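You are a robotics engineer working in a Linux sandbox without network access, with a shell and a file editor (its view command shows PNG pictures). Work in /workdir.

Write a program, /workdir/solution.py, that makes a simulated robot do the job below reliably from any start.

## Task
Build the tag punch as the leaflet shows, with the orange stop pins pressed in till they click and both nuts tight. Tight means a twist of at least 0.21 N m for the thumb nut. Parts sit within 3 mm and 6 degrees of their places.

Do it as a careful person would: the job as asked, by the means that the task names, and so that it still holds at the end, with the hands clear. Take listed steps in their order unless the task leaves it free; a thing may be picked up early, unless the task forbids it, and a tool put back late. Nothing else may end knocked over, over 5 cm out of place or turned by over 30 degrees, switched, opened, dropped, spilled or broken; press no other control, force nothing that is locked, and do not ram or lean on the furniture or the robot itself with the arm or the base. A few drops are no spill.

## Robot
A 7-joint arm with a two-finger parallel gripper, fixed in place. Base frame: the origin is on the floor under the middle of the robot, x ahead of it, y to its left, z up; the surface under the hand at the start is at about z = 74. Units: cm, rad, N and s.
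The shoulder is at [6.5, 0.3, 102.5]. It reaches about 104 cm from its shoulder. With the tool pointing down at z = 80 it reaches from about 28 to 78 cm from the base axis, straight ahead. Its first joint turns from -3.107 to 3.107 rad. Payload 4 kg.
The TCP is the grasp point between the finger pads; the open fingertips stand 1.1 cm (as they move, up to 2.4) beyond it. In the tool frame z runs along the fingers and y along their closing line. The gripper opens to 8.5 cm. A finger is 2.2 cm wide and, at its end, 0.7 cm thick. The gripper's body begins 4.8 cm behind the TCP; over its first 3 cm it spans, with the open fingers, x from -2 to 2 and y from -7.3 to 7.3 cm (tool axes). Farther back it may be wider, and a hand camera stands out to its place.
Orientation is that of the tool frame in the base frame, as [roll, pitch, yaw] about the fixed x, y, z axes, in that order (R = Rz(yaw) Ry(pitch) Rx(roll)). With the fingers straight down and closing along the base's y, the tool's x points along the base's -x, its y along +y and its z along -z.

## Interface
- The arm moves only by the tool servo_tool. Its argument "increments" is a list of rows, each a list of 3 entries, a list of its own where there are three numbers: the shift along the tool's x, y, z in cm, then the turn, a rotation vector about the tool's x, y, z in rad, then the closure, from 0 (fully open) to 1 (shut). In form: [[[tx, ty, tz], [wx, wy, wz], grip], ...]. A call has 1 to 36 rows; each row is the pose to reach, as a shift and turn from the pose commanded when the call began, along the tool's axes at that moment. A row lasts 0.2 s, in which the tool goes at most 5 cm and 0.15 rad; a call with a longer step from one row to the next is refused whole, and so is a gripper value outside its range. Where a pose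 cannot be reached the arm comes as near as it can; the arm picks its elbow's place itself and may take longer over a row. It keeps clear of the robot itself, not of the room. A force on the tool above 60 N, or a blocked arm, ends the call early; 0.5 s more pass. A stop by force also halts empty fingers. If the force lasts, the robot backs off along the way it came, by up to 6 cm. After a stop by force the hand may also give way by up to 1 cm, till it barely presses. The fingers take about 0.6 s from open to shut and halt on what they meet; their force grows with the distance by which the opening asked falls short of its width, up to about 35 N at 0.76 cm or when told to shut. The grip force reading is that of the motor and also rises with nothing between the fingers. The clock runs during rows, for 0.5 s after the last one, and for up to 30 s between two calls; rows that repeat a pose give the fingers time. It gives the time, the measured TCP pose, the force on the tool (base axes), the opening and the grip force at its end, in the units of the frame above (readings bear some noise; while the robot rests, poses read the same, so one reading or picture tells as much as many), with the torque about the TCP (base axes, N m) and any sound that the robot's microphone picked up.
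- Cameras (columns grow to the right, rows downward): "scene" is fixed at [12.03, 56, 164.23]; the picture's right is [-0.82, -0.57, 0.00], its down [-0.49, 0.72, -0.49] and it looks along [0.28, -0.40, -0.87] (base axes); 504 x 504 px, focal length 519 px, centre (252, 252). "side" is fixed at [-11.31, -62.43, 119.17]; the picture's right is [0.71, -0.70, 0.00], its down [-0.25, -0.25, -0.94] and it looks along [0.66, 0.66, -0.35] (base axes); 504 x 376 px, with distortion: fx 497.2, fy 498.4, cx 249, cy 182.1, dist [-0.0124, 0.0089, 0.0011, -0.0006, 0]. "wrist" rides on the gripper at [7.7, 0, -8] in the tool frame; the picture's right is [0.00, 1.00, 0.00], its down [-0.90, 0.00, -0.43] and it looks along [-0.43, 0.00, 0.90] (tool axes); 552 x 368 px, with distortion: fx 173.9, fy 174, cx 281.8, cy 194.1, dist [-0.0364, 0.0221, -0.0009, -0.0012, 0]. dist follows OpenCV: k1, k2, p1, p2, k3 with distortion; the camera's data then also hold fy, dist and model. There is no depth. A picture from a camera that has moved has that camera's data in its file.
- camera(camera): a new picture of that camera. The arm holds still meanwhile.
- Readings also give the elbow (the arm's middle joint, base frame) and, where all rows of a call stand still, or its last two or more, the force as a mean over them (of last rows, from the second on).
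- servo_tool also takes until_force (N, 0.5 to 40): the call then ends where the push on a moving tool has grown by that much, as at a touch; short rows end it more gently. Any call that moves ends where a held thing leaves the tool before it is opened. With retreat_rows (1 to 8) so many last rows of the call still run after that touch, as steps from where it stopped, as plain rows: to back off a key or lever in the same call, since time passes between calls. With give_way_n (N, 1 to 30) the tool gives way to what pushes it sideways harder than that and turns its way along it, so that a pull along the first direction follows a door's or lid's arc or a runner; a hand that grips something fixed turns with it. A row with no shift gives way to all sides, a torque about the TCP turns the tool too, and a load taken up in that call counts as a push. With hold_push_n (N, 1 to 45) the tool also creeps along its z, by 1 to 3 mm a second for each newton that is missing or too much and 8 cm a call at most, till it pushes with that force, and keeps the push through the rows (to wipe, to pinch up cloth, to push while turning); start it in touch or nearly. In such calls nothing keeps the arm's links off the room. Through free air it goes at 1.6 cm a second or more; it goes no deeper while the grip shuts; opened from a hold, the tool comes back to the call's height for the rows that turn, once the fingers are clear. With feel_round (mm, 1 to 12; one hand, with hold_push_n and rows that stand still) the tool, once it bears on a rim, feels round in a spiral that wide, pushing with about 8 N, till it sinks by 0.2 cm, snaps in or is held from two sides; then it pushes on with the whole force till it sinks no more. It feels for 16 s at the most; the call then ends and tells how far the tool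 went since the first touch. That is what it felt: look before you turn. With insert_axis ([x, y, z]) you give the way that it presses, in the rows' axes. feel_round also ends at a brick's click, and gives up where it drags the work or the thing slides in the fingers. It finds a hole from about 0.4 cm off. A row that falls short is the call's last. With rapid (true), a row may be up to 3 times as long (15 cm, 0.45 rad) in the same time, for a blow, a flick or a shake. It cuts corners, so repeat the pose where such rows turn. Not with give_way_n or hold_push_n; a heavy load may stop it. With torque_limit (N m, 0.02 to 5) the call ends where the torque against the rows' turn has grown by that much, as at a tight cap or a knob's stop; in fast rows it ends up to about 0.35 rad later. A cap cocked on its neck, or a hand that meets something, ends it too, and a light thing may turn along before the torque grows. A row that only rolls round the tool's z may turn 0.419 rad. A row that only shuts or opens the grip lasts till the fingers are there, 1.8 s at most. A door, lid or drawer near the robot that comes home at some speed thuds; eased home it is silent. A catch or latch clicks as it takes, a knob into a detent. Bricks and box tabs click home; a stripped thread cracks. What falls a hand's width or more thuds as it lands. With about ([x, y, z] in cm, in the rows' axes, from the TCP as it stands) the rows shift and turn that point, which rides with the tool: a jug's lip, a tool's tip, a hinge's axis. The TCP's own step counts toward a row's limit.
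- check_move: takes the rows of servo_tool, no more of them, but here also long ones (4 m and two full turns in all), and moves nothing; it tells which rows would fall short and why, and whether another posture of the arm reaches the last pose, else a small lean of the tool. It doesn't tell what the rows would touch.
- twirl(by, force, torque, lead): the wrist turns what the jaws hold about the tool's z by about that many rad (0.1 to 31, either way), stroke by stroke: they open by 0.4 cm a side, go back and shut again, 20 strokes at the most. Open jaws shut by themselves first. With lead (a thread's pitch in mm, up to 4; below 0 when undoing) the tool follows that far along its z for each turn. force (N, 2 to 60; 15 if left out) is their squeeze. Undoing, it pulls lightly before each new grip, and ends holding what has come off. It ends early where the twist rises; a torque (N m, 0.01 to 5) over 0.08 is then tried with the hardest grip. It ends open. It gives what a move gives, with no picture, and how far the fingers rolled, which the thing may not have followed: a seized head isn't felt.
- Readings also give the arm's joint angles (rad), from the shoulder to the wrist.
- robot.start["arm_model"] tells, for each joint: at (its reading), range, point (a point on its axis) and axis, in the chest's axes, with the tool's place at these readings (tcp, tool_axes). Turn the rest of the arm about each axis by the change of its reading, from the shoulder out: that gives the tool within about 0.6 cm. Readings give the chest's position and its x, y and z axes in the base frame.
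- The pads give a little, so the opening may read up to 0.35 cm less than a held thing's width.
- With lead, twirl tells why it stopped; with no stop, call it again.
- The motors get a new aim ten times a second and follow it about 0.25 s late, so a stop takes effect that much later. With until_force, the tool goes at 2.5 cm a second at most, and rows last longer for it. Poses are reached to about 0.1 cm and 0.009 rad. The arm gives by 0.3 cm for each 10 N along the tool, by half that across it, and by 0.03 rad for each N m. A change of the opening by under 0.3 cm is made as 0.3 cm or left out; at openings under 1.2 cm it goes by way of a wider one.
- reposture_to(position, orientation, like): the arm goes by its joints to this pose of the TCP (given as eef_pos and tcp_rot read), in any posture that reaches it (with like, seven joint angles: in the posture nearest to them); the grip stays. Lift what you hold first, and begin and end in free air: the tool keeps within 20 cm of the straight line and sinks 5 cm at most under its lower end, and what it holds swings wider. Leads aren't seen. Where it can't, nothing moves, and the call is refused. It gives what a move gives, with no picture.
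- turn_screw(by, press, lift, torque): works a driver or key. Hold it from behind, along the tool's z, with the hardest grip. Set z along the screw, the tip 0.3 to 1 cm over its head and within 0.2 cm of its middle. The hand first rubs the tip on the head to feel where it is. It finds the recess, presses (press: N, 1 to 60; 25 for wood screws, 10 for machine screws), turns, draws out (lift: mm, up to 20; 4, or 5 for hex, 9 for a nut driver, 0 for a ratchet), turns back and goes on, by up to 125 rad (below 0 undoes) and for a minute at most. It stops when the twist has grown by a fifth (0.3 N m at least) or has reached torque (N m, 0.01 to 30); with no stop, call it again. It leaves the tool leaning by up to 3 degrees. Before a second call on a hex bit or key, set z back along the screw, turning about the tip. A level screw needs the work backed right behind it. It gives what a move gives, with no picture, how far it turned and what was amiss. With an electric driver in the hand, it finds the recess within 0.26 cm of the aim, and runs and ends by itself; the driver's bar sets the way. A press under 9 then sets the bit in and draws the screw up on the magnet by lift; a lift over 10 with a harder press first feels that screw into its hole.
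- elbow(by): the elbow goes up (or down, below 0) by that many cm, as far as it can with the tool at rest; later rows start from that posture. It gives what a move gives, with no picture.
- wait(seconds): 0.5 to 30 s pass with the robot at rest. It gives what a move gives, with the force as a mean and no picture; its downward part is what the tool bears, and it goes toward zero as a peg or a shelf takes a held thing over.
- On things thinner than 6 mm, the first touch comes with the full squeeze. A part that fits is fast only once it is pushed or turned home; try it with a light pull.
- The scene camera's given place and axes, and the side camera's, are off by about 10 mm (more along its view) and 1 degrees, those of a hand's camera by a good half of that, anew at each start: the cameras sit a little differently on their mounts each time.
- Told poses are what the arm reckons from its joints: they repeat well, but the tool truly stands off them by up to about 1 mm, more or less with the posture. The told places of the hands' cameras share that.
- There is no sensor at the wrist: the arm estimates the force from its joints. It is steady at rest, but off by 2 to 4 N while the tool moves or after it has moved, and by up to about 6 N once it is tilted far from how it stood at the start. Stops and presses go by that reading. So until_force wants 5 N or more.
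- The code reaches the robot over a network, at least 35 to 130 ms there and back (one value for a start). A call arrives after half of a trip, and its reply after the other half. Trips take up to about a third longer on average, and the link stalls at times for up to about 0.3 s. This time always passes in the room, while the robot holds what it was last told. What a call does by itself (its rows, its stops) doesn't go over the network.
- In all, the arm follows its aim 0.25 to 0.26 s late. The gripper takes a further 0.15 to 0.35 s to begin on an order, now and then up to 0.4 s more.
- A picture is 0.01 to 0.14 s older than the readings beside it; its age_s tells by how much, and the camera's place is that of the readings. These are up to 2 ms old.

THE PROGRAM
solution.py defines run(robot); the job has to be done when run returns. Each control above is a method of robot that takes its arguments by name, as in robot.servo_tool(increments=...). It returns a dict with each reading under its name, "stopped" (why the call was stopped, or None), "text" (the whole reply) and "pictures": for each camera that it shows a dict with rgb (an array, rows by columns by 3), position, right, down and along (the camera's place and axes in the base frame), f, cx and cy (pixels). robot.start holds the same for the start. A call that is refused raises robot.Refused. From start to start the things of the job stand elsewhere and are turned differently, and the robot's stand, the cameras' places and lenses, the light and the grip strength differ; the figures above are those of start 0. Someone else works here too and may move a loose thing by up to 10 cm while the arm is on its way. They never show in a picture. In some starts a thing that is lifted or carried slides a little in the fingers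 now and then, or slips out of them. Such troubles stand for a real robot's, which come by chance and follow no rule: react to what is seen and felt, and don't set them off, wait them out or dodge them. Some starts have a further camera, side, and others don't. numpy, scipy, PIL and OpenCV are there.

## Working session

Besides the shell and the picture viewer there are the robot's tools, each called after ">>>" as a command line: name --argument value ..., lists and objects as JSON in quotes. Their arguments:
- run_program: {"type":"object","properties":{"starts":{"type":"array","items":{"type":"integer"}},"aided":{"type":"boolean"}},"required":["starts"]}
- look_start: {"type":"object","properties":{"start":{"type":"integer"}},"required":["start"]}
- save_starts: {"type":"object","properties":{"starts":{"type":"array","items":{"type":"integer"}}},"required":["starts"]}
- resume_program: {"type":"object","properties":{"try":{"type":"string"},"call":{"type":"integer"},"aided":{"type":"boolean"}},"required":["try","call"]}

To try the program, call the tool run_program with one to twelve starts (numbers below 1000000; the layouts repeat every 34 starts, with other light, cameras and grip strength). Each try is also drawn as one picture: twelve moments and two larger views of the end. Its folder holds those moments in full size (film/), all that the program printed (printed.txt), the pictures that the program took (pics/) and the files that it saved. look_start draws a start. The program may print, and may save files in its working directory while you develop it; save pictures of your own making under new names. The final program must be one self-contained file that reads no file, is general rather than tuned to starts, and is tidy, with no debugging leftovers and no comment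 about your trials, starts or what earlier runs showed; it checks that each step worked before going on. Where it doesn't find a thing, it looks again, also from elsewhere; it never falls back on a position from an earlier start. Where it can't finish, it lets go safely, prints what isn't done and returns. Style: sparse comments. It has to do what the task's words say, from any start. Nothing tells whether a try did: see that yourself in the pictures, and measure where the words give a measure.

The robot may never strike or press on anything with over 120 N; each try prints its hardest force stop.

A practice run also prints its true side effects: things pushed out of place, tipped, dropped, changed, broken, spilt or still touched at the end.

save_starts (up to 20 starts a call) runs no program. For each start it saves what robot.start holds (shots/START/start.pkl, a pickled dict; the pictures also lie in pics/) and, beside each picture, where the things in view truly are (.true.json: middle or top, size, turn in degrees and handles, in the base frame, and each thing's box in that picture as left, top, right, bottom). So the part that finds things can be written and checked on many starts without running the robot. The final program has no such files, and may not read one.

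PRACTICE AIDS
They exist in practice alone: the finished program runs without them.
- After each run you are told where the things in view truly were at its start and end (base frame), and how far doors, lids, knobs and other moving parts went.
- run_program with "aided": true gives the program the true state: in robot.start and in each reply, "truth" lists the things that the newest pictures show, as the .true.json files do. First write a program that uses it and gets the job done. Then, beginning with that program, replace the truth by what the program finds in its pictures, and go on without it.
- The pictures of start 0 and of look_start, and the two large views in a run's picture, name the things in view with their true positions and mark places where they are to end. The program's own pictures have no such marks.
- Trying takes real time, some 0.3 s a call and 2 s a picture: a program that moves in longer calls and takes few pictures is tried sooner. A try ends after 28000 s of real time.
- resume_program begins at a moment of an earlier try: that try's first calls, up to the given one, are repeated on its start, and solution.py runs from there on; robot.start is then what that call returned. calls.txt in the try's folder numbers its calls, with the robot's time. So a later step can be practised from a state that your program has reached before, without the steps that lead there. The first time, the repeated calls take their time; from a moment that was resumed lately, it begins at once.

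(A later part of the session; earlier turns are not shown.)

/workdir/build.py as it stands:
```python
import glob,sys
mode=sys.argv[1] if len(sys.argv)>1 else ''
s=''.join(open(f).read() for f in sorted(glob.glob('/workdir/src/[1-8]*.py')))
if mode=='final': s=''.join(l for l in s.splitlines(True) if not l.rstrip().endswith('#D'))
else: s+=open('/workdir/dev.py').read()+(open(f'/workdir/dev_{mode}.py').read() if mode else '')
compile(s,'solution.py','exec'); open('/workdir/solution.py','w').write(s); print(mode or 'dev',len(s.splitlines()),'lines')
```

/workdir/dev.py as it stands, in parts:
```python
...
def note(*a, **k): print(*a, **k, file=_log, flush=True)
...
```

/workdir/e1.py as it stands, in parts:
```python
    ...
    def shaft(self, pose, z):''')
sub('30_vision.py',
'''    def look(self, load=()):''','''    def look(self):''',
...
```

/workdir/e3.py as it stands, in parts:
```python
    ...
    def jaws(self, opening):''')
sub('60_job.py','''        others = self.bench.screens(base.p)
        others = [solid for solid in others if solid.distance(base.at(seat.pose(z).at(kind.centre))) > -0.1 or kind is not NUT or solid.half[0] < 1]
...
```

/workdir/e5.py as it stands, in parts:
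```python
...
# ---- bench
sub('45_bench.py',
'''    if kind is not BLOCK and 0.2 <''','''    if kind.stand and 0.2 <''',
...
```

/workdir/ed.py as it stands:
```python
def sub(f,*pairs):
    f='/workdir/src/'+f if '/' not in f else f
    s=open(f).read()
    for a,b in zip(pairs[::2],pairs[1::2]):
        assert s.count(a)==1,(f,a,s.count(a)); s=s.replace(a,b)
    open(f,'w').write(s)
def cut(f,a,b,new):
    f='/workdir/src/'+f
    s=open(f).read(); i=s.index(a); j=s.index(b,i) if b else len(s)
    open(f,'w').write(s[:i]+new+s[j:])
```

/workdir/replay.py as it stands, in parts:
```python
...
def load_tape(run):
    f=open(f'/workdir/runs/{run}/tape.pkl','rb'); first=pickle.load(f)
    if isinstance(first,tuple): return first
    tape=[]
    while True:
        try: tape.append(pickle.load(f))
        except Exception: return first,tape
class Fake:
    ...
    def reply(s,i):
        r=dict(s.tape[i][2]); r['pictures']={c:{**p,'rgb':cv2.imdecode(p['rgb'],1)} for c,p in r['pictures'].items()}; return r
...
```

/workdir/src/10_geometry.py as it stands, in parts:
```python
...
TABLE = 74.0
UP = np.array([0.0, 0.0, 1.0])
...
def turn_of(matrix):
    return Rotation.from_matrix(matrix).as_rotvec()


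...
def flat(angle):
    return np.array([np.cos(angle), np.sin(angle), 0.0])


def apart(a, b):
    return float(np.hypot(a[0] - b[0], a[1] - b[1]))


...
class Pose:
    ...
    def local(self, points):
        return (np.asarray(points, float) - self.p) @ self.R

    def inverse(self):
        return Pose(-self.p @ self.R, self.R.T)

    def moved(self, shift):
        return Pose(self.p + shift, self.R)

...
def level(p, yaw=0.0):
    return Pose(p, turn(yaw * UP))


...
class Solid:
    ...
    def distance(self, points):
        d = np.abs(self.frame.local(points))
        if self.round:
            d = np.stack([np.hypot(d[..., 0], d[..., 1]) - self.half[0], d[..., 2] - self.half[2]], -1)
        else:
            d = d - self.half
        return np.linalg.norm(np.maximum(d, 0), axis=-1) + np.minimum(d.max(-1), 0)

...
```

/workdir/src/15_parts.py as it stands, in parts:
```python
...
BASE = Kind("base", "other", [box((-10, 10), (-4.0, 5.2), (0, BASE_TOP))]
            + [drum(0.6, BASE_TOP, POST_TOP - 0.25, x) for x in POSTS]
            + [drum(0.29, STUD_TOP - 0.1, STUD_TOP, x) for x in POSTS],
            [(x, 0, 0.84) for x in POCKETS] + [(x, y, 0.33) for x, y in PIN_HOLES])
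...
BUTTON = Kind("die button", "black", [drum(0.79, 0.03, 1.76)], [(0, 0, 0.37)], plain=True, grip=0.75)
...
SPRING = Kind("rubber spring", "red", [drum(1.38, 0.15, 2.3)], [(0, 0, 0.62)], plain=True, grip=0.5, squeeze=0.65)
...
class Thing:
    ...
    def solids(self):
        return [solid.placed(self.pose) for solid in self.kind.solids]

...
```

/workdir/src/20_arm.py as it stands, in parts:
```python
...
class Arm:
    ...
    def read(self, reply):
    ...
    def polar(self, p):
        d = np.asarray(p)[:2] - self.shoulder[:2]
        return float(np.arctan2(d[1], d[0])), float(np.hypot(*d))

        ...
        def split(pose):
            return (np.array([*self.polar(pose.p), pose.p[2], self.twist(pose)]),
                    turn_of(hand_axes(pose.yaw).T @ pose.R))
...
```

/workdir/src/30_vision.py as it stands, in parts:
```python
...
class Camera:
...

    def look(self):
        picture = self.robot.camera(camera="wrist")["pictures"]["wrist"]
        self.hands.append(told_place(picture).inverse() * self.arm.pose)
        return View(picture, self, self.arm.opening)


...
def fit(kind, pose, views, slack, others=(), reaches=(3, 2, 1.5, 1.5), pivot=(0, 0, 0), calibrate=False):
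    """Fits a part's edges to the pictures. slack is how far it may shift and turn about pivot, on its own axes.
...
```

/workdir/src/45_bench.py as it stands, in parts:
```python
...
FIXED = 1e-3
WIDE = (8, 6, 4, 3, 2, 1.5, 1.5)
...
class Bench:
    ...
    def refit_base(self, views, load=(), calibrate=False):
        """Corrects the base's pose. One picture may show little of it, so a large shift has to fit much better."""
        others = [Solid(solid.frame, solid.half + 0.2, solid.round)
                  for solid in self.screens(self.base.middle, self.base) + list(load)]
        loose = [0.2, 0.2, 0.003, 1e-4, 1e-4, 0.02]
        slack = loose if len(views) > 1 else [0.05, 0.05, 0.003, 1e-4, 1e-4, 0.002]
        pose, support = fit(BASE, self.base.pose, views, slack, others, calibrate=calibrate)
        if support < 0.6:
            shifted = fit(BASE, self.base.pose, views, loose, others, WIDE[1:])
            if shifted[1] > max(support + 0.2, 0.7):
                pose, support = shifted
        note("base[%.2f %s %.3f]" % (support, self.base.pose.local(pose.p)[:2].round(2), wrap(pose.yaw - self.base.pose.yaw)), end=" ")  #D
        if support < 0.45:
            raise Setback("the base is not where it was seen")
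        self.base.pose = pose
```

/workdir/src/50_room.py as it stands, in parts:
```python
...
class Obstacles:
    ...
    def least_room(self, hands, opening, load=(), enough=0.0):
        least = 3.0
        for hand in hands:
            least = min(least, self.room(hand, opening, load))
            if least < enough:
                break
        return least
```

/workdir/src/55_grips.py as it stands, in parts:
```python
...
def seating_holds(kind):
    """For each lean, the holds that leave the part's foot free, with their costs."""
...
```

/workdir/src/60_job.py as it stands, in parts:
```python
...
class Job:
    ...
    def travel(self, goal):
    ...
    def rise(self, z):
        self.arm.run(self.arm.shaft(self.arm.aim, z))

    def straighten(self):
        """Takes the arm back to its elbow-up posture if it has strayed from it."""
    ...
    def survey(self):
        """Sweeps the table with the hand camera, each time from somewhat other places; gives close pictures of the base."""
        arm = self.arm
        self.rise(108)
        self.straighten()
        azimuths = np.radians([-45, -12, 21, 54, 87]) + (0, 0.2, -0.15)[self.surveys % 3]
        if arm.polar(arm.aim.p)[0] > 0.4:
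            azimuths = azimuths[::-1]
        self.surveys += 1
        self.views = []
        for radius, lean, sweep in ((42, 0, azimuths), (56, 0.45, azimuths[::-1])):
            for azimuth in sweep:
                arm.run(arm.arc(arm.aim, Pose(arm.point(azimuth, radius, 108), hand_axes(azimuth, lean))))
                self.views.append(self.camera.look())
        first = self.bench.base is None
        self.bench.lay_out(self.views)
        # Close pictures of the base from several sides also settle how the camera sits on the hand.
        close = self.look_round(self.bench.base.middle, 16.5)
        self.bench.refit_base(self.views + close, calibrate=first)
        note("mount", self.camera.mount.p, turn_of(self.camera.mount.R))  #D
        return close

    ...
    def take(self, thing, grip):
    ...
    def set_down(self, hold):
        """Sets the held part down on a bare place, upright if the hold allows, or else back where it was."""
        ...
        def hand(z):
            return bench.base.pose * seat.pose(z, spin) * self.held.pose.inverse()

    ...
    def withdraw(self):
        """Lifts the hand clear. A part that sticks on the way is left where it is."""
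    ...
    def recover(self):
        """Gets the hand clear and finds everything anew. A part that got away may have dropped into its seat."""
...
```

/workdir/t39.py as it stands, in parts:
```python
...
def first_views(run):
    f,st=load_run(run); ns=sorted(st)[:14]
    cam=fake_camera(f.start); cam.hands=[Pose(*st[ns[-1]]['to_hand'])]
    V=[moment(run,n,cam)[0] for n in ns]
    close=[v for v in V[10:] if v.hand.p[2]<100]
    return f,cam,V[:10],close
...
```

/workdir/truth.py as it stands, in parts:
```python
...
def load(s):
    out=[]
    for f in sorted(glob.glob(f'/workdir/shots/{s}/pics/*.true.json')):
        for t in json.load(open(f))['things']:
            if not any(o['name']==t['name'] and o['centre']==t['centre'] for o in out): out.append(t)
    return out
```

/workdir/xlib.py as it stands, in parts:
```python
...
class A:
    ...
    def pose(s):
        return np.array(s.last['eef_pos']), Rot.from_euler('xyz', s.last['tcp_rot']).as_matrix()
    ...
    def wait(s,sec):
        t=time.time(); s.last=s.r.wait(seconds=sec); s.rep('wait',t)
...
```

```bash
cd /workdir; cat xt.py; cat > t80.py <<'E'
from t39 import *
run='038_start107'
f,cam,V,close=first_views(run)
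xt.note=lambda *a,**k:None
print(len(V),len(close))
true=level((19.91,45.74,74),np.radians(-40))
for name,views in (('V',V),('close',close),('all',V+close)):
  for start in (true,level((20.32,45.6,74),-.716)):
    cam.mount=Pose()
    p,s=fit(BASE,start,views,[.5,.5,.01,FIXED,FIXED,.03],(),WIDE,calibrate=True)
    print(name,'%.2f'%s,p.p.round(2),round(np.degrees(p.yaw),2),cam.mount.p.round(2),turn_of(cam.mount.R).round(4),[round(fit(BASE,p,[v],[1e-4]*6,(),(1.5,))[1],2) for v in views])
for v in V+close: print(v.hand.p.round(1), round(v.hand.yaw,2), v.focus, v.centre, v.dist)
E
python3 t80.py
```

```text
import glob,pickle,sys,types
for _f in sorted(glob.glob('/workdir/src/[1-8]*.py')): exec(compile(open(_f).read(),_f,'exec'))
sys.path.insert(0,'/workdir')
note=print
View.image = property(lambda v: 255 * v.light ** (1 / 2.2))
def snap(*a): pass
np.set_printoptions(precision=3,suppress=True,linewidth=170)
def extra(L):
    return [l[:200] for l in L['text'].split('\n') if l.split(':')[0] not in ('t','eef_pos','tcp_rot','wrist_force','ft_torque','opening','gripper_force','joint angles','elbow','chest position','chest axes') and not l.startswith('joints allow')]
def fake_camera(start):
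    if not isinstance(start,dict): start=pickle.load(open(f'/workdir/shots/{start}/start.pkl','rb'))
    r=types.SimpleNamespace(start=start); c=Camera(r,Arm(r)); c.hands=[Pose((7.72,-.007,-7.966),np.array([[0,1,0],[-.9026,0,-.4305],[-.4305,0,.9026]]).T).inverse()]; return c
def overlay(view,items,others=(),size=420,pad=10):
    U=[view.project(view.edges(k,p,others)[0]) for k,p in items]; u=np.vstack(U)
    if not len(u): return np.zeros((50,50,3),np.uint8)
    lo=np.clip(u.min(0)-pad,0,None).astype(int); hi=np.minimum(u.max(0)+pad,[552,368]).astype(int)
    S=min(12,size/max(hi-lo))
    im=np.clip(255*(view.image[lo[1]:hi[1],lo[0]:hi[0],::-1]/255)**.8,0,255).astype(np.uint8)
    im=cv2.resize(im,None,fx=S,fy=S,interpolation=cv2.INTER_CUBIC)
    for w in (u-lo+.5)*S: cv2.circle(im,(int(w[0]),int(w[1])),1,(255,0,255),-1)
    return im
def show(ims,cols=4,out='/workdir/v/o.png',labels=None):
    import mont; mont.mont(ims,out,cols,1,labels)
import replay as _rp
_cache={}
def KIND(name): return next(v for v in globals().values() if isinstance(v,Kind) and v.name==name)
def load_run(run):
    if run not in _cache: _cache[run]=(_rp.Fake(run),pickle.load(open((glob.glob(f'/workdir/runs/{run}/states.pkl')+[f'/workdir/v/st_{run}.pkl'])[0],'rb')))
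    return _cache[run]
def moment(run,n,camera=None):
    """view, bench, held as they were when picture n (1-based call) was taken"""
    f,st=load_run(run); e=st[n]
    if camera is None: camera=fake_camera(f.start); camera.hands=[Pose(*e['to_hand'])]; camera.mount=Pose(*e['mount'])
    held=e['held'] and Thing(KIND(e['held'][0]),Pose(*e['held'][1]))
    v=View(f.reply(n-1)['pictures']['wrist'],camera,e['opening']); v.n=n; v.load=[s.placed(v.hand) for s in held.solids] if held else []
    b=Bench(); b.outline=e['outline']; b.clutter=e['clutter']
    if e['base']: b.base=Thing(BASE,Pose(*e['base'])); b.leaflet=Thing(LEAFLET,Pose(*e['leaflet']))
    b.fitted=[Thing(KIND(k),Pose(*p)) for k,p in e['fitted']]; b.loose=[Thing(KIND(k),Pose(*p)) for k,p in e['loose']]
    return v,b,held
10 4
V 0.88 [20.32 45.6  73.99] -41.03 [ 0.56 -0.36  0.46] [-0.01  -0.013  0.011] [0.0, 0.9, 0.89, 0.92, 0.82, 0.88, 0.84, 0.0, 0.0, 0.0]
V 0.88 [20.32 45.6  73.99] -41.03 [ 0.56 -0.35  0.46] [-0.01  -0.013  0.011] [0.0, 0.9, 0.89, 0.92, 0.83, 0.88, 0.84, 0.0, 0.0, 0.0]
close 0.91 [19.94 45.76 74.  ] -42.9 [-0.06  0.14  0.32] [ 0.001 -0.024  0.042] [0.9, 0.91, 0.95, 0.9]
close 0.91 [19.93 45.77 74.  ] -43.34 [-0.01  0.14  0.32] [ 0.001 -0.027  0.049] [0.89, 0.91, 0.95, 0.9]
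all 0.84 [19.95 45.72 73.98] -40.41 [-0.37  0.14  0.35] [ 0.001 -0.001  0.004] [0.0, 0.26, 0.91, 0.55, 0.9, 0.87, 0.89, 0.0, 0.0, 0.0, 0.89, 0.92, 0.95, 0.87]
all 0.84 [19.95 45.72 73.98] -40.41 [-0.37  0.14  0.35] [ 0.001 -0.001  0.004] [0.0, 0.25, 0.91, 0.55, 0.9, 0.87, 0.89, 0.0, 0.0, 0.0, 0.89, 0.92, 0.95, 0.88]
[ 35.7 -29.7 108. ] -0.78 [173.9 174. ] [281.3 193.6] [-0.036  0.022 -0.001 -0.001  0.   ]
[ 47.1  -8.7 108. ] -0.21 [173.9 174. ] [281.3 193.6] [-0.036  0.022 -0.001 -0.001  0.   ]
[ 45.2  15.1 108. ] 0.37 [173.9 174. ] [281.3 193.6] [-0.036  0.022 -0.001 -0.001  0.   ]
[ 30.6  34.1 108. ] 0.94 [173.9 174. ] [281.3 193.6] [-0.036  0.022 -0.001 -0.001  0.   ]
[  8.2  41.9 108.1] 1.52 [173.9 174. ] [281.3 193.6] [-0.036  0.022 -0.001 -0.001  0.   ]
[  9.   55.9 108. ] 1.52 [173.9 174. ] [281.3 193.6] [-0.036  0.022 -0.001 -0.001  0.   ]
[ 38.9  45.3 108. ] 0.94 [173.9 174. ] [281.3 193.6] [-0.036  0.022 -0.001 -0.001  0.   ]
[ 58.3  20.  108. ] 0.36 [173.9 174. ] [281.3 193.6] [-0.036  0.022 -0.001 -0.001  0.   ]
[ 60.8 -11.7 108. ] -0.21 [173.9 174. ] [281.3 193.6] [-0.036  0.022 -0.001 -0.001  0.   ]
[ 45.6 -39.6 108. ] -0.78 [173.9 174. ] [281.3 193.6] [-0.036  0.022 -0.001 -0.001  0.   ]
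[22.7 46.6 90.5] -2.82 [173.9 174. ] [281.3 193.6] [-0.036  0.022 -0.001 -0.001  0.   ]
[21.6 44.2 90.4] 2.01 [173.9 174. ] [281.3 193.6] [-0.036  0.022 -0.001 -0.001  0.   ]
[19.1 45.1 90.5] 0.51 [173.9 174. ] [281.3 193.6] [-0.036  0.022 -0.001 -0.001  0.   ]
[19.6 47.7 90.5] -0.94 [173.9 174. ] [281.3 193.6] [-0.036  0.022 -0.001 -0.001  0.   ]
```

```bash
cd /workdir; cat > t80.py <<'E'
from t39 import *
run='038_start107'
f,cam,V,close=first_views(run)
xt.note=lambda *a,**k:None
true=level((19.91,45.74,74),np.radians(-40))
cam.mount=Pose()
p,s=fit(BASE,true,close,[.01,.01,.01,FIXED,FIXED,.001],(),WIDE,calibrate=True)
print(s,cam.mount.p,turn_of(cam.mount.R))
for v in V+close:
    q,s=fit(BASE,p,[v],[.5,.5,.01,FIXED,FIXED,.03],(),WIDE)
    r=f.reply(v.n-1); r0=f.reply(v.n-2)
    print(v.n,'%.2f'%s,(q.p-p.p).round(2),round(q.yaw-p.yaw,3),r['pictures']['wrist'].get('age_s'),r['t'],r0['t'],np.array(r['eef_pos'])-r0['eef_pos'],np.round(r['joint angles'],2))
E
python3 t80.py
```

```text
0.9108485499462943 [-0.324  0.153  0.323] [ 0.001 -0.003 -0.003]Traceback (most recent call last):
  File "/workdir/t80.py", line 12, in <module>
    print(v.n,'%.2f'%s,(q.p-p.p).round(2),round(q.yaw-p.yaw,3),r['pictures']['wrist'].get('age_s'),r['t'],r0['t'],np.array(r['eef_pos'])-r0['eef_pos'],np.round(r['joint angles'],2))
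                                                                                                   ~^^^^^
KeyError: 't'
```

```bash
cd /workdir; python3 - <<'E'
import re
s=open('t80.py').read()
s=s.replace("r['pictures']['wrist'].get('age_s'),r['t'],r0['t'],np.array(r['eef_pos'])-r0['eef_pos'],np.round(r['joint angles'],2))","r['pictures']['wrist'].get('age_s'),r0['t'],(v.hand.p-r0['eef_pos']).round(2),np.round(r0['joint angles'],2))")
s+="\nprint(r.keys(),r['text'],r['pictures']['wrist'].keys())"
open('t80.py','w').write(s)
E
python3 t80.py
```

```text
0.9108485499462943 [-0.324  0.153  0.323] [ 0.001 -0.003 -0.003]
6 0.00 [0. 0. 0.] 0.0 0.107 14.6 [ 0.07 -0.01 -0.01] [-0.44  0.27  0.47  1.46 -0.13  1.45  0.13]
8 0.97 [-0.26 -0.47 -0.  ] -0.002 0.11 16.7 [-0.   -0.05  0.  ] [-0.05  0.26  0.21  1.45 -0.05  1.44  0.05]
10 0.91 [-0.3   0.06  0.01] -0.004 0.113 18.7 [0.01 0.01 0.01] [ 0.33  0.26 -0.05  1.44  0.02  1.44 -0.02]
12 0.93 [-0.42  0.11  0.01] 0.002 0.117 20.7 [0.01 0.02 0.03] [ 0.75  0.28 -0.26  1.44  0.07  1.44 -0.07]
14 0.90 [-0.14  0.09 -0.  ] -0.002 0.12 22.7 [-0.04 -0.06  0.  ] [ 1.15  0.3  -0.51  1.43  0.15  1.45 -0.14]
16 0.92 [ 0.16 -0.02  0.  ] -0.002 0.09 24.6 [ 0.01 -0.06 -0.02] [ 1.16  0.33 -0.5   1.49  0.24  0.92 -0.18]
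18 0.94 [ 0.06 -0.19 -0.  ] -0.003 0.094 27.2 [-0.   -0.03 -0.02] [ 0.72  0.3  -0.3   1.5   0.13  0.9  -0.09]
20 0.00 [0. 0. 0.] 0.0 0.121 29.8 [ 0.02 -0.04  0.01] [ 0.3   0.29 -0.08  1.51  0.02  0.9  -0.02]
22 0.00 [0. 0. 0.] 0.0 0.112 32.4 [ 0.   -0.06 -0.01] [-0.11  0.28  0.14  1.51 -0.07  0.9   0.06]
24 0.00 [0. 0. 0.] 0.0 0.106 35.0 [ 0.05 -0.04  0.  ] [-0.52  0.29  0.36  1.52 -0.17  0.9   0.14]
27 0.92 [-0.04 -0.01 -0.01] -0.003 0.111 50.9 [ 0.   -0.08 -0.02] [ 0.82  0.68 -0.68  1.53  0.46  1.1   1.86]
29 0.94 [ 0.03 -0.02 -0.  ] -0.001 0.113 53.8 [ 0.02 -0.04 -0.01] [ 1.01  0.55 -0.33  1.64  0.2   0.99  0.6 ]
31 0.95 [ 0.02 -0.01  0.01] -0.001 0.094 56.6 [ 0.01 -0.02 -0.  ] [ 1.33  0.52  0.07  1.65 -0.04  0.97 -0.74]
33 0.93 [-0.01  0.04  0.01] -0.001 0.118 59.4 [0.04 0.02 0.02] [ 1.56  0.59  0.42  1.56 -0.27  1.05 -2.  ]
dict_keys(['stopped', 'text', 'taken', 'pictures']) taken dict_keys(['position', 'right', 'down', 'along', 'f', 'cx', 'cy', 'fy', 'dist', 'model', 'age_s', 'rgb'])
```

```bash
cd /workdir; cat replay.py | head -40; grep -c "slipped out" runs/0[23]*/log.txt | grep -v ":0" | tr '\n' ' '; ls runs/038_start101; head -c 600 runs/038_start101/calls.txt
```

```text
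import pickle,cv2,numpy as np,os,sys,types,io
class Done(BaseException): pass
def load_tape(run):
    f=open(f'/workdir/runs/{run}/tape.pkl','rb'); first=pickle.load(f)
    if isinstance(first,tuple): return first
    tape=[]
    while True:
        try: tape.append(pickle.load(f))
        except Exception: return first,tape
class Fake:
    class Refused(Exception): pass
    def __init__(s,run,stop=None):
        s.start,s.tape=load_tape(run); s.i=0; s.stop=stop
    def reply(s,i):
        r=dict(s.tape[i][2]); r['pictures']={c:{**p,'rgb':cv2.imdecode(p['rgb'],1)} for c,p in r['pictures'].items()}; return r
    def __getattr__(s,name):
        def call(**k):
            if s.i>=len(s.tape) or s.i==s.stop or s.tape[s.i][0]!=name: raise Done((s.i,name))
            s.i+=1
            if isinstance(s.tape[s.i-1][2],tuple): raise s.Refused(*s.tape[s.i-1][2])
            return s.reply(s.i-1)
        return call
def module(run,own=True):
    os.makedirs('/tmp/rp',exist_ok=True); src=open(f'/workdir/runs/{run}/solution.py' if own else '/workdir/solution.py').read()
    os.chdir('/tmp/rp'); m=types.ModuleType('sol'); sys.modules['sol']=m; exec(compile(src,'sol','exec'),m.__dict__); os.chdir('/workdir'); return m
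runs/021_start14/log.txt:1 runs/021_start3/log.txt:1 runs/021_start7/log.txt:2 runs/022_start11/log.txt:1 runs/022_start14/log.txt:3 runs/022_start3/log.txt:1 runs/024_start10/log.txt:6 runs/024_start24/log.txt:2 runs/024_start27/log.txt:10 runs/024_start28/log.txt:6 runs/024_start29/log.txt:10 runs/024_start30/log.txt:10 runs/024_start31/log.txt:7 runs/024_start32/log.txt:3 runs/024_start33/log.txt:5 runs/024_start8/log.txt:7 runs/025_start36/log.txt:1 runs/025_start55/log.txt:1 runs/025_start58/log.txt:1 runs/025_start60/log.txt:1 runs/026_start34/log.txt:2 runs/026_start35/log.txt:3 runs/026_start38/log.txt:4 runs/026_start39/log.txt:1 runs/026_start40/log.txt:1 runs/026_start43/log.txt:8 runs/026_start47/log.txt:8 runs/026_start52/log.txt:3 runs/026_start53/log.txt:1 runs/026_start57/log.txt:5 runs/026_start59/log.txt:3 runs/031_start61/log.txt:3 runs/031_start62/log.txt:2 runs/031_start63/log.txt:3 runs/031_start64/log.txt:1 runs/031_start65/log.txt:5 runs/031_start66/log.txt:1 runs/031_start68/log.txt:1 runs/031_start69/log.txt:4 runs/031_start70/log.txt:5 runs/031_start71/log.txt:7 runs/031_start72/log.txt:5 runs/031_start73/log.txt:6 runs/032_start74/log.txt:1 runs/032_start75/log.txt:2 runs/032_start77/log.txt:6 runs/033_start78/log.txt:3 runs/033_start80/log.txt:2 runs/033_start84/log.txt:2 runs/033_start85/log.txt:2 runs/034_start87/log.txt:2 runs/034_start90/log.txt:1 runs/035_start75/log.txt:1 runs/035_start88/log.txt:1 runs/036_start92/log.txt:2 runs/036_start93/log.txt:1 runs/036_start94/log.txt:1 runs/036_start96/log.txt:3 runs/037_start2/log.txt:1 runs/038_start101/log.txt:1 runs/038_start104/log.txt:1 runs/038_start105/log.txt:1 runs/038_start106/log.txt:2 calls.txt
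film
film.png
log.txt
pics
printed.txt
snaps.pkl
solution.py
states.pkl
tape.pkl
1 0.8 s servo_tool
2 2.3 s servo_tool
3 5.7 s servo_tool
4 5.8 s camera
5 7.9 s servo_tool
6 8.0 s camera
7 10.1 s servo_tool
8 10.2 s camera
9 12.4 s servo_tool
10 12.6 s camera
11 15.4 s servo_tool
12 15.5 s camera
13 17.0 s servo_tool
14 17.1 s camera
15 20.5 s servo_tool
16 20.7 s camera
17 23.3 s servo_tool
18 23.5 s camera
19 26.1 s servo_tool
20 26.3 s camera
21 28.9 s servo_tool
22 29.1 s camera
23 41.3 s servo_tool
24 41.4 s camera
25 44.3 s servo_tool
26 44.5 s camera
27 47.4 s servo_tool
28 47.5 s camera
29 50.4 s servo_tool
30 50.5 s camera
31 67.1 s servo_tool
32 73.7 s reposture_
```

```bash
cd /workdir; cat > t81.py <<'E'
# dropped parts: fall height and how far they went
import glob,re,os,pickle,sys,numpy as np
import replay
rows=[]
for f in sorted(glob.glob('runs/0[23]*/log.txt')):
    t=open(f).read()
    if 'slipped out' not in t: continue
    run=f.split('/')[1]
    try: start,tape=replay.load_tape(run)
    except Exception as e: continue
    for m in re.finditer(r'SETBACK #(\d+) the ([a-z ]+) slipped out',t):
        n,kind=int(m[1]),m[2]
        rs=[x[2] for x in tape[max(0,n-3):n] if isinstance(x[2],dict) and 'eef_pos' in x[2]]
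        inj=any('injected' in (r['stopped'] or '') for r in rs)
        p=np.array(rs[-1]['eef_pos'])
        rest=t[m.end():]
        nxt=re.search(r'SETBACK #\d+ the [a-z ]+ slipped',rest); rest=rest[:nxt.start()] if nxt else rest
        blk=re.split(r'\n(?=[a-z ]+ t\d+ #\d+ )',rest)
        at=None
        for b in blk[1:8]:
            if b.startswith('recover'): continue
            if not b.startswith(kind): break
            mo=[(float(x[1]),np.array(x[2].split(),float),np.array(x[3].split(),float)) for x in re.finditer(r'-> ([\d.]+) \[([^\]]*)\] \[([^\]]*)\] True',b) if float(x[1])>.5]
            a=[np.array(x[1].split(),float) for x in re.finditer(r'(?:^|\n| )at \[([^\]]*)\] lean',b)]
            if a: at=a[0],bool(mo); break
        rows.append((kind,inj,p,at,run))
    del tape
pickle.dump(rows,open('v/drops.pkl','wb'))
for inj in (False,True):
  print('injected' if inj else 'natural')
  for kind,i,p,at,run in sorted(rows,key=lambda r:(r[0],r[2][2])):
    if i==inj and 'plate' not in kind: print('  %-14s h %4.1f  %s  %s'%(kind,p[2]-74,'%5.1f %s'%(np.hypot(*(at[0]-p)[:2]),'searched' if at[1] else '') if at else '  ?  ',run))
E
python3 t81.py
```

```text
natural
  die button     h  7.2    0.7 searched  035_start75
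  die button     h  7.3    0.1 searched  036_start93
  die button     h  8.7    3.6 searched  038_start106
  die button     h 15.0    6.6 searched  038_start105
  die button     h 16.8   28.8   024_start24
  hole punch     h  9.8    0.1 searched  038_start104
  hole punch     h 20.0    2.3 searched  036_start96
  rubber spring  h 16.4    6.9 searched  036_start96
  rubber spring  h 16.5    ?    038_start101
  stop pin       h 17.4    6.5 searched  038_start106
injected
```

```bash
cd /workdir; ls runs/*/tape.pkl | wc -l; ls runs/*/tape.pkl | cut -d/ -f2 | tr '\n' ' '; grep -h "slipped out" runs/03[134]*/log.txt | cut -c1-200 | head -20; cat dev_drops.py
```

```text
50
020_start1 020_start3 021_start11 021_start5 021_start9 022_start18 024_start10 024_start22 024_start24 024_start27 024_start28 024_start29 024_start30 024_start31 024_start32 024_start33 024_start8 025_start37 025_start41 025_start56 026_start50 033_start79 033_start82 033_start83 034_start86 034_start91 035_start50 035_start75 035_start88 035_start90 036_start92 036_start93 036_start94 036_start95 036_start96 036_start97 037_start1 037_start2 037_start3 037_start4 038_start100 038_start101 038_start102 038_start103 038_start104 038_start105 038_start106 038_start107 038_start98 038_start99   SETBACK #354 the hole punch slipped out of the fingers ['mean force: [0.91, 0.62, -1.72]']
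  SETBACK #447 the hole punch slipped out of the fingers ['mean force: [1.17, 1.11, -1.97]']
  SETBACK #601 the washer slipped out of the fingers ['mean force: [1.19, 1.75, -0.58]']
  SETBACK #370 the hole punch slipped out of the fingers ['mean force: [0.95, 1.82, 0.05]']
  SETBACK #449 the hole punch slipped out of the fingers ['mean force: [0.74, -0.46, -0.01]']
  SETBACK #333 the hole punch slipped out of the fingers ['mean force: [-1.35, 0.93, -1.99]']
  SETBACK #519 the washer slipped out of the fingers []
  SETBACK #563 the washer slipped out of the fingers ['mean force: [-1.9, -0.68, -0.11]']
  SETBACK #110 the stop pin slipped out of the fingers ['mean force: [-0.24, -1.01, -2.8]']
  SETBACK #156 the stop pin slipped out of the fingers ['mean force: [2.39, 0.17, -1.72]']
  SETBACK #223 the stop pin slipped out of the fingers ['mean force: [2.66, -1.26, 0.68]']
  SETBACK #669 the hole punch slipped out of the fingers ['mean force: [1.53, 2.0, -1.05]']
  SETBACK #768 the hole punch slipped out of the fingers ['mean force: [3.08, -0.44, 0.96]']
  SETBACK #973 the washer slipped out of the fingers ['mean force: [2.54, -1.88, 2.39]']
  SETBACK #285 the rubber spring slipped out of the fingers ['mean force: [0.85, -0.88, 3.01]']
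  SETBACK #237 the stripper plate slipped out of the fingers ['mean force: [-0.21, 0.34, -0.21]']
  SETBACK #135 the stop pin slipped out of the fingers ['mean force: [-0.1, -0.49, 0.36]']
  SETBACK #311 the rubber spring slipped out of the fingers ['mean force: [-1.1, -0.08, -1.13]']
  SETBACK #441 the hole punch slipped out of the fingers ['mean force: [-0.7, -0.06, 0.42]']
  SETBACK #543 the hole punch slipped out of the fingers []

Job.tighten = lambda s: None
_normal = _run
def _run(robot):
    rng = np.random.default_rng(int(abs(np.sum(robot.start["pictures"]["scene"]["position"])) * 1000) + SEED)
    odds = ODDS
    chosen = {seat for seat in SEATS if rng.random() < odds.get(seat.kind, .2)}
    line, thread, lower = Arm.line, Job.thread, Job.touch_down
    def armed(arm, goal, step=2.5, *a, **k):
        job = _J[0]
        if job.held and step == .6 and job.todo[0] in chosen:
            chosen.discard(job.todo[0]); _drop[0] = int(rng.integers(2, 8) if rng.random() < .3 else rng.integers(8, 26)); note('INJECT', _drop[0], end=' ')
        return line(arm, goal, step, *a, **k)
    def disarmed(f):
        def g(*a, **k): _drop[0] = None; return f(*a, **k)
        return g
    Arm.line, Job.thread, Job.touch_down, Job.recover = armed, disarmed(thread), disarmed(lower), disarmed(Job.recover)
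    import builtins; said = []; globals()['print'] = lambda *a, **k: builtins.print(*a, **k) if k else said.append(a[0])
    _normal(robot); builtins.print(len(said) - 1, 'setbacks;', said[-1][:60])
SEED, ODDS = 2, {BUTTON: 0, PIN: .25, COLLAR: 0, SPRING: .15, PUNCH: .7, WASHER: .5, NUT: 0, **{k: 0 for k in (DIE_PLATE, STRIPPER, PUNCH_PLATE, HEAD_PLATE)}}
```

```bash
cd /workdir; python3 - <<'E'
import json,glob
f=sorted(glob.glob('shots/1000/pics/*scene*.true.json'))[0]
d=json.load(open(f)); print(type(d)); 
L=d if isinstance(d,list) else d.get('things',d)
print(len(L)); print([x for x in L if 'button' in json.dumps(x)][:1]); print([x.get('name') for x in L])
E
cat truth.py | head -20
```

```text
<class 'dict'>
16
[{'name': 'die button', 'centre': [43.1, 6.1, 74.9], 'size': [1.6, 1.6, 1.8], 'yaw': 161.0, 'tilt': 0, 'foot_top_z': [74.0, 75.8], 'box': [170, 271, 178, 282]}]
['punch base', 'die plate', 'stripper plate', 'punch plate', 'head plate', 'die button', 'hole punch', 'die button', 'hole punch', 'die button', 'hole punch', 'spacer collar', 'rubber spring', 'washer', 'spacer collar', 'rubber spring']
import json,glob
def load(s):
    out=[]
    for f in sorted(glob.glob(f'/workdir/shots/{s}/pics/*.true.json')):
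        for t in json.load(open(f))['things']:
            if not any(o['name']==t['name'] and o['centre']==t['centre'] for o in out): out.append(t)
    return out
```

```bash
cd /workdir; cat > dev_roll.py <<'E'

def _run(robot):
    job = Job(robot); job.recover(); b = job.bench; arm = job.arm; out = []
    rng = np.random.default_rng(int(abs(np.sum(robot.start["pictures"]["scene"]["position"])) * 1000))
    def truth(name):
        L = []
        for cam in ("scene", "wrist"):
            t = robot.camera(camera=cam).get("truth", []); t = t["things"] if isinstance(t, dict) else t
            L += [x for x in t if x["name"] == name]
        return L
    for thing in [t for t in b.loose if t.kind in (BUTTON, SPRING)]:
        kind = thing.kind
        for k in range(4):
            try:
                job.straighten()
                grip = job.planner.grip(thing, seating_holds(kind), lambda hold: 1)
                if not grip: break
                job.take(thing, grip)
                before = [np.array(x["centre"]) for x in truth(kind.name)]
                h, step = [(2.5, 3.4), (5.3, 3.4), (5.3, 1.6), (2.5, 1.6), (13.6, 3.4)][rng.integers(5)]
                obstacles, best = b.obstacles(), None
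                for place, room in sorted(b.bare, key=lambda e: -min([e[1]] + [t.solids[0].distance(e[0]) for t in b.loose])):
                    az, r = arm.polar(place)
                    if not 40 < r < 66: continue
                    for way in (flat(az + 1.57), flat(az - 1.57)):
                        hand = level(place + h * UP, az) * job.held.pose.inverse()
                        hands = [hand.moved(way * step * i) for i in range(-3, 3)]
                        if all(map(arm.reaches, hands)) and obstacles.least_room(hands, 5, job.load()) > .6: best = hands; break
                    if best: break
                if not best: job.set_down(grip.hold); break
                job.travel(best[0])
                g = 1 - (kind.width + 1.6) / 8.5
                rows = [[arm.aim.local(p.p).tolist(), [0, 0, 0], arm.closure if i < 2 else g] for i, p in enumerate(best[1:])]
                arm.read(robot.servo_tool(increments=rows)); arm.closure = g; arm.aim = arm.pose; job.held = None
                job.rise(104); arm.read(robot.wait(seconds=4))
                new = [x for x in truth(kind.name) if all(apart(x["centre"], p) > .4 for p in before if p[2] < 76.5)]
                if not new: out.append((kind.name[-6:], h, step, "lost")); break
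                x = min(new, key=lambda x: apart(x["centre"], place))
                up = x["tilt"] < 5 or x["tilt"] > 175
                out.append((kind.name[-6:], h, step, round(apart(x["centre"], best[4].p)), "up" if up else "side"))
                thing = Thing(kind, Pose((*x["centre"][:2], TABLE))); b.loose.append(thing)
                if not up or abs(x["centre"][2] - TABLE - kind.centre[2]) > .3: break
            except Setback as e:
                note('SETBACK', e); out.append(str(e)[-20:]); job.withdraw()
                if job.held: job.set_down(job.held.pose)
                break
    _pickle.dump(out, open('roll.pkl', 'wb')); print(len(out))
E
python3 - <<'E'
from ed import *
sub('30_vision.py','''    def look(self):
        picture =''','''    def look(self):
        # A picture is older than its readings, so the arm first has to come to rest.
        self.arm.read(self.robot.wait(seconds=0.5))
        picture =''')
sub('45_bench.py','''        pose, support = fit(BASE, self.base.pose, views, slack, others, calibrate=calibrate)
''','''        pose, support = fit(BASE, self.base.pose, views, slack, others, WIDE[0 if calibrate else 3:], calibrate=calibrate)
''')
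sub('60_job.py','''        first = self.bench.base is None
''','','calibrate=first)','calibrate=not self.bench.fitted)')
E
python3 build.py roll
```

```text
roll 2024 lines
```

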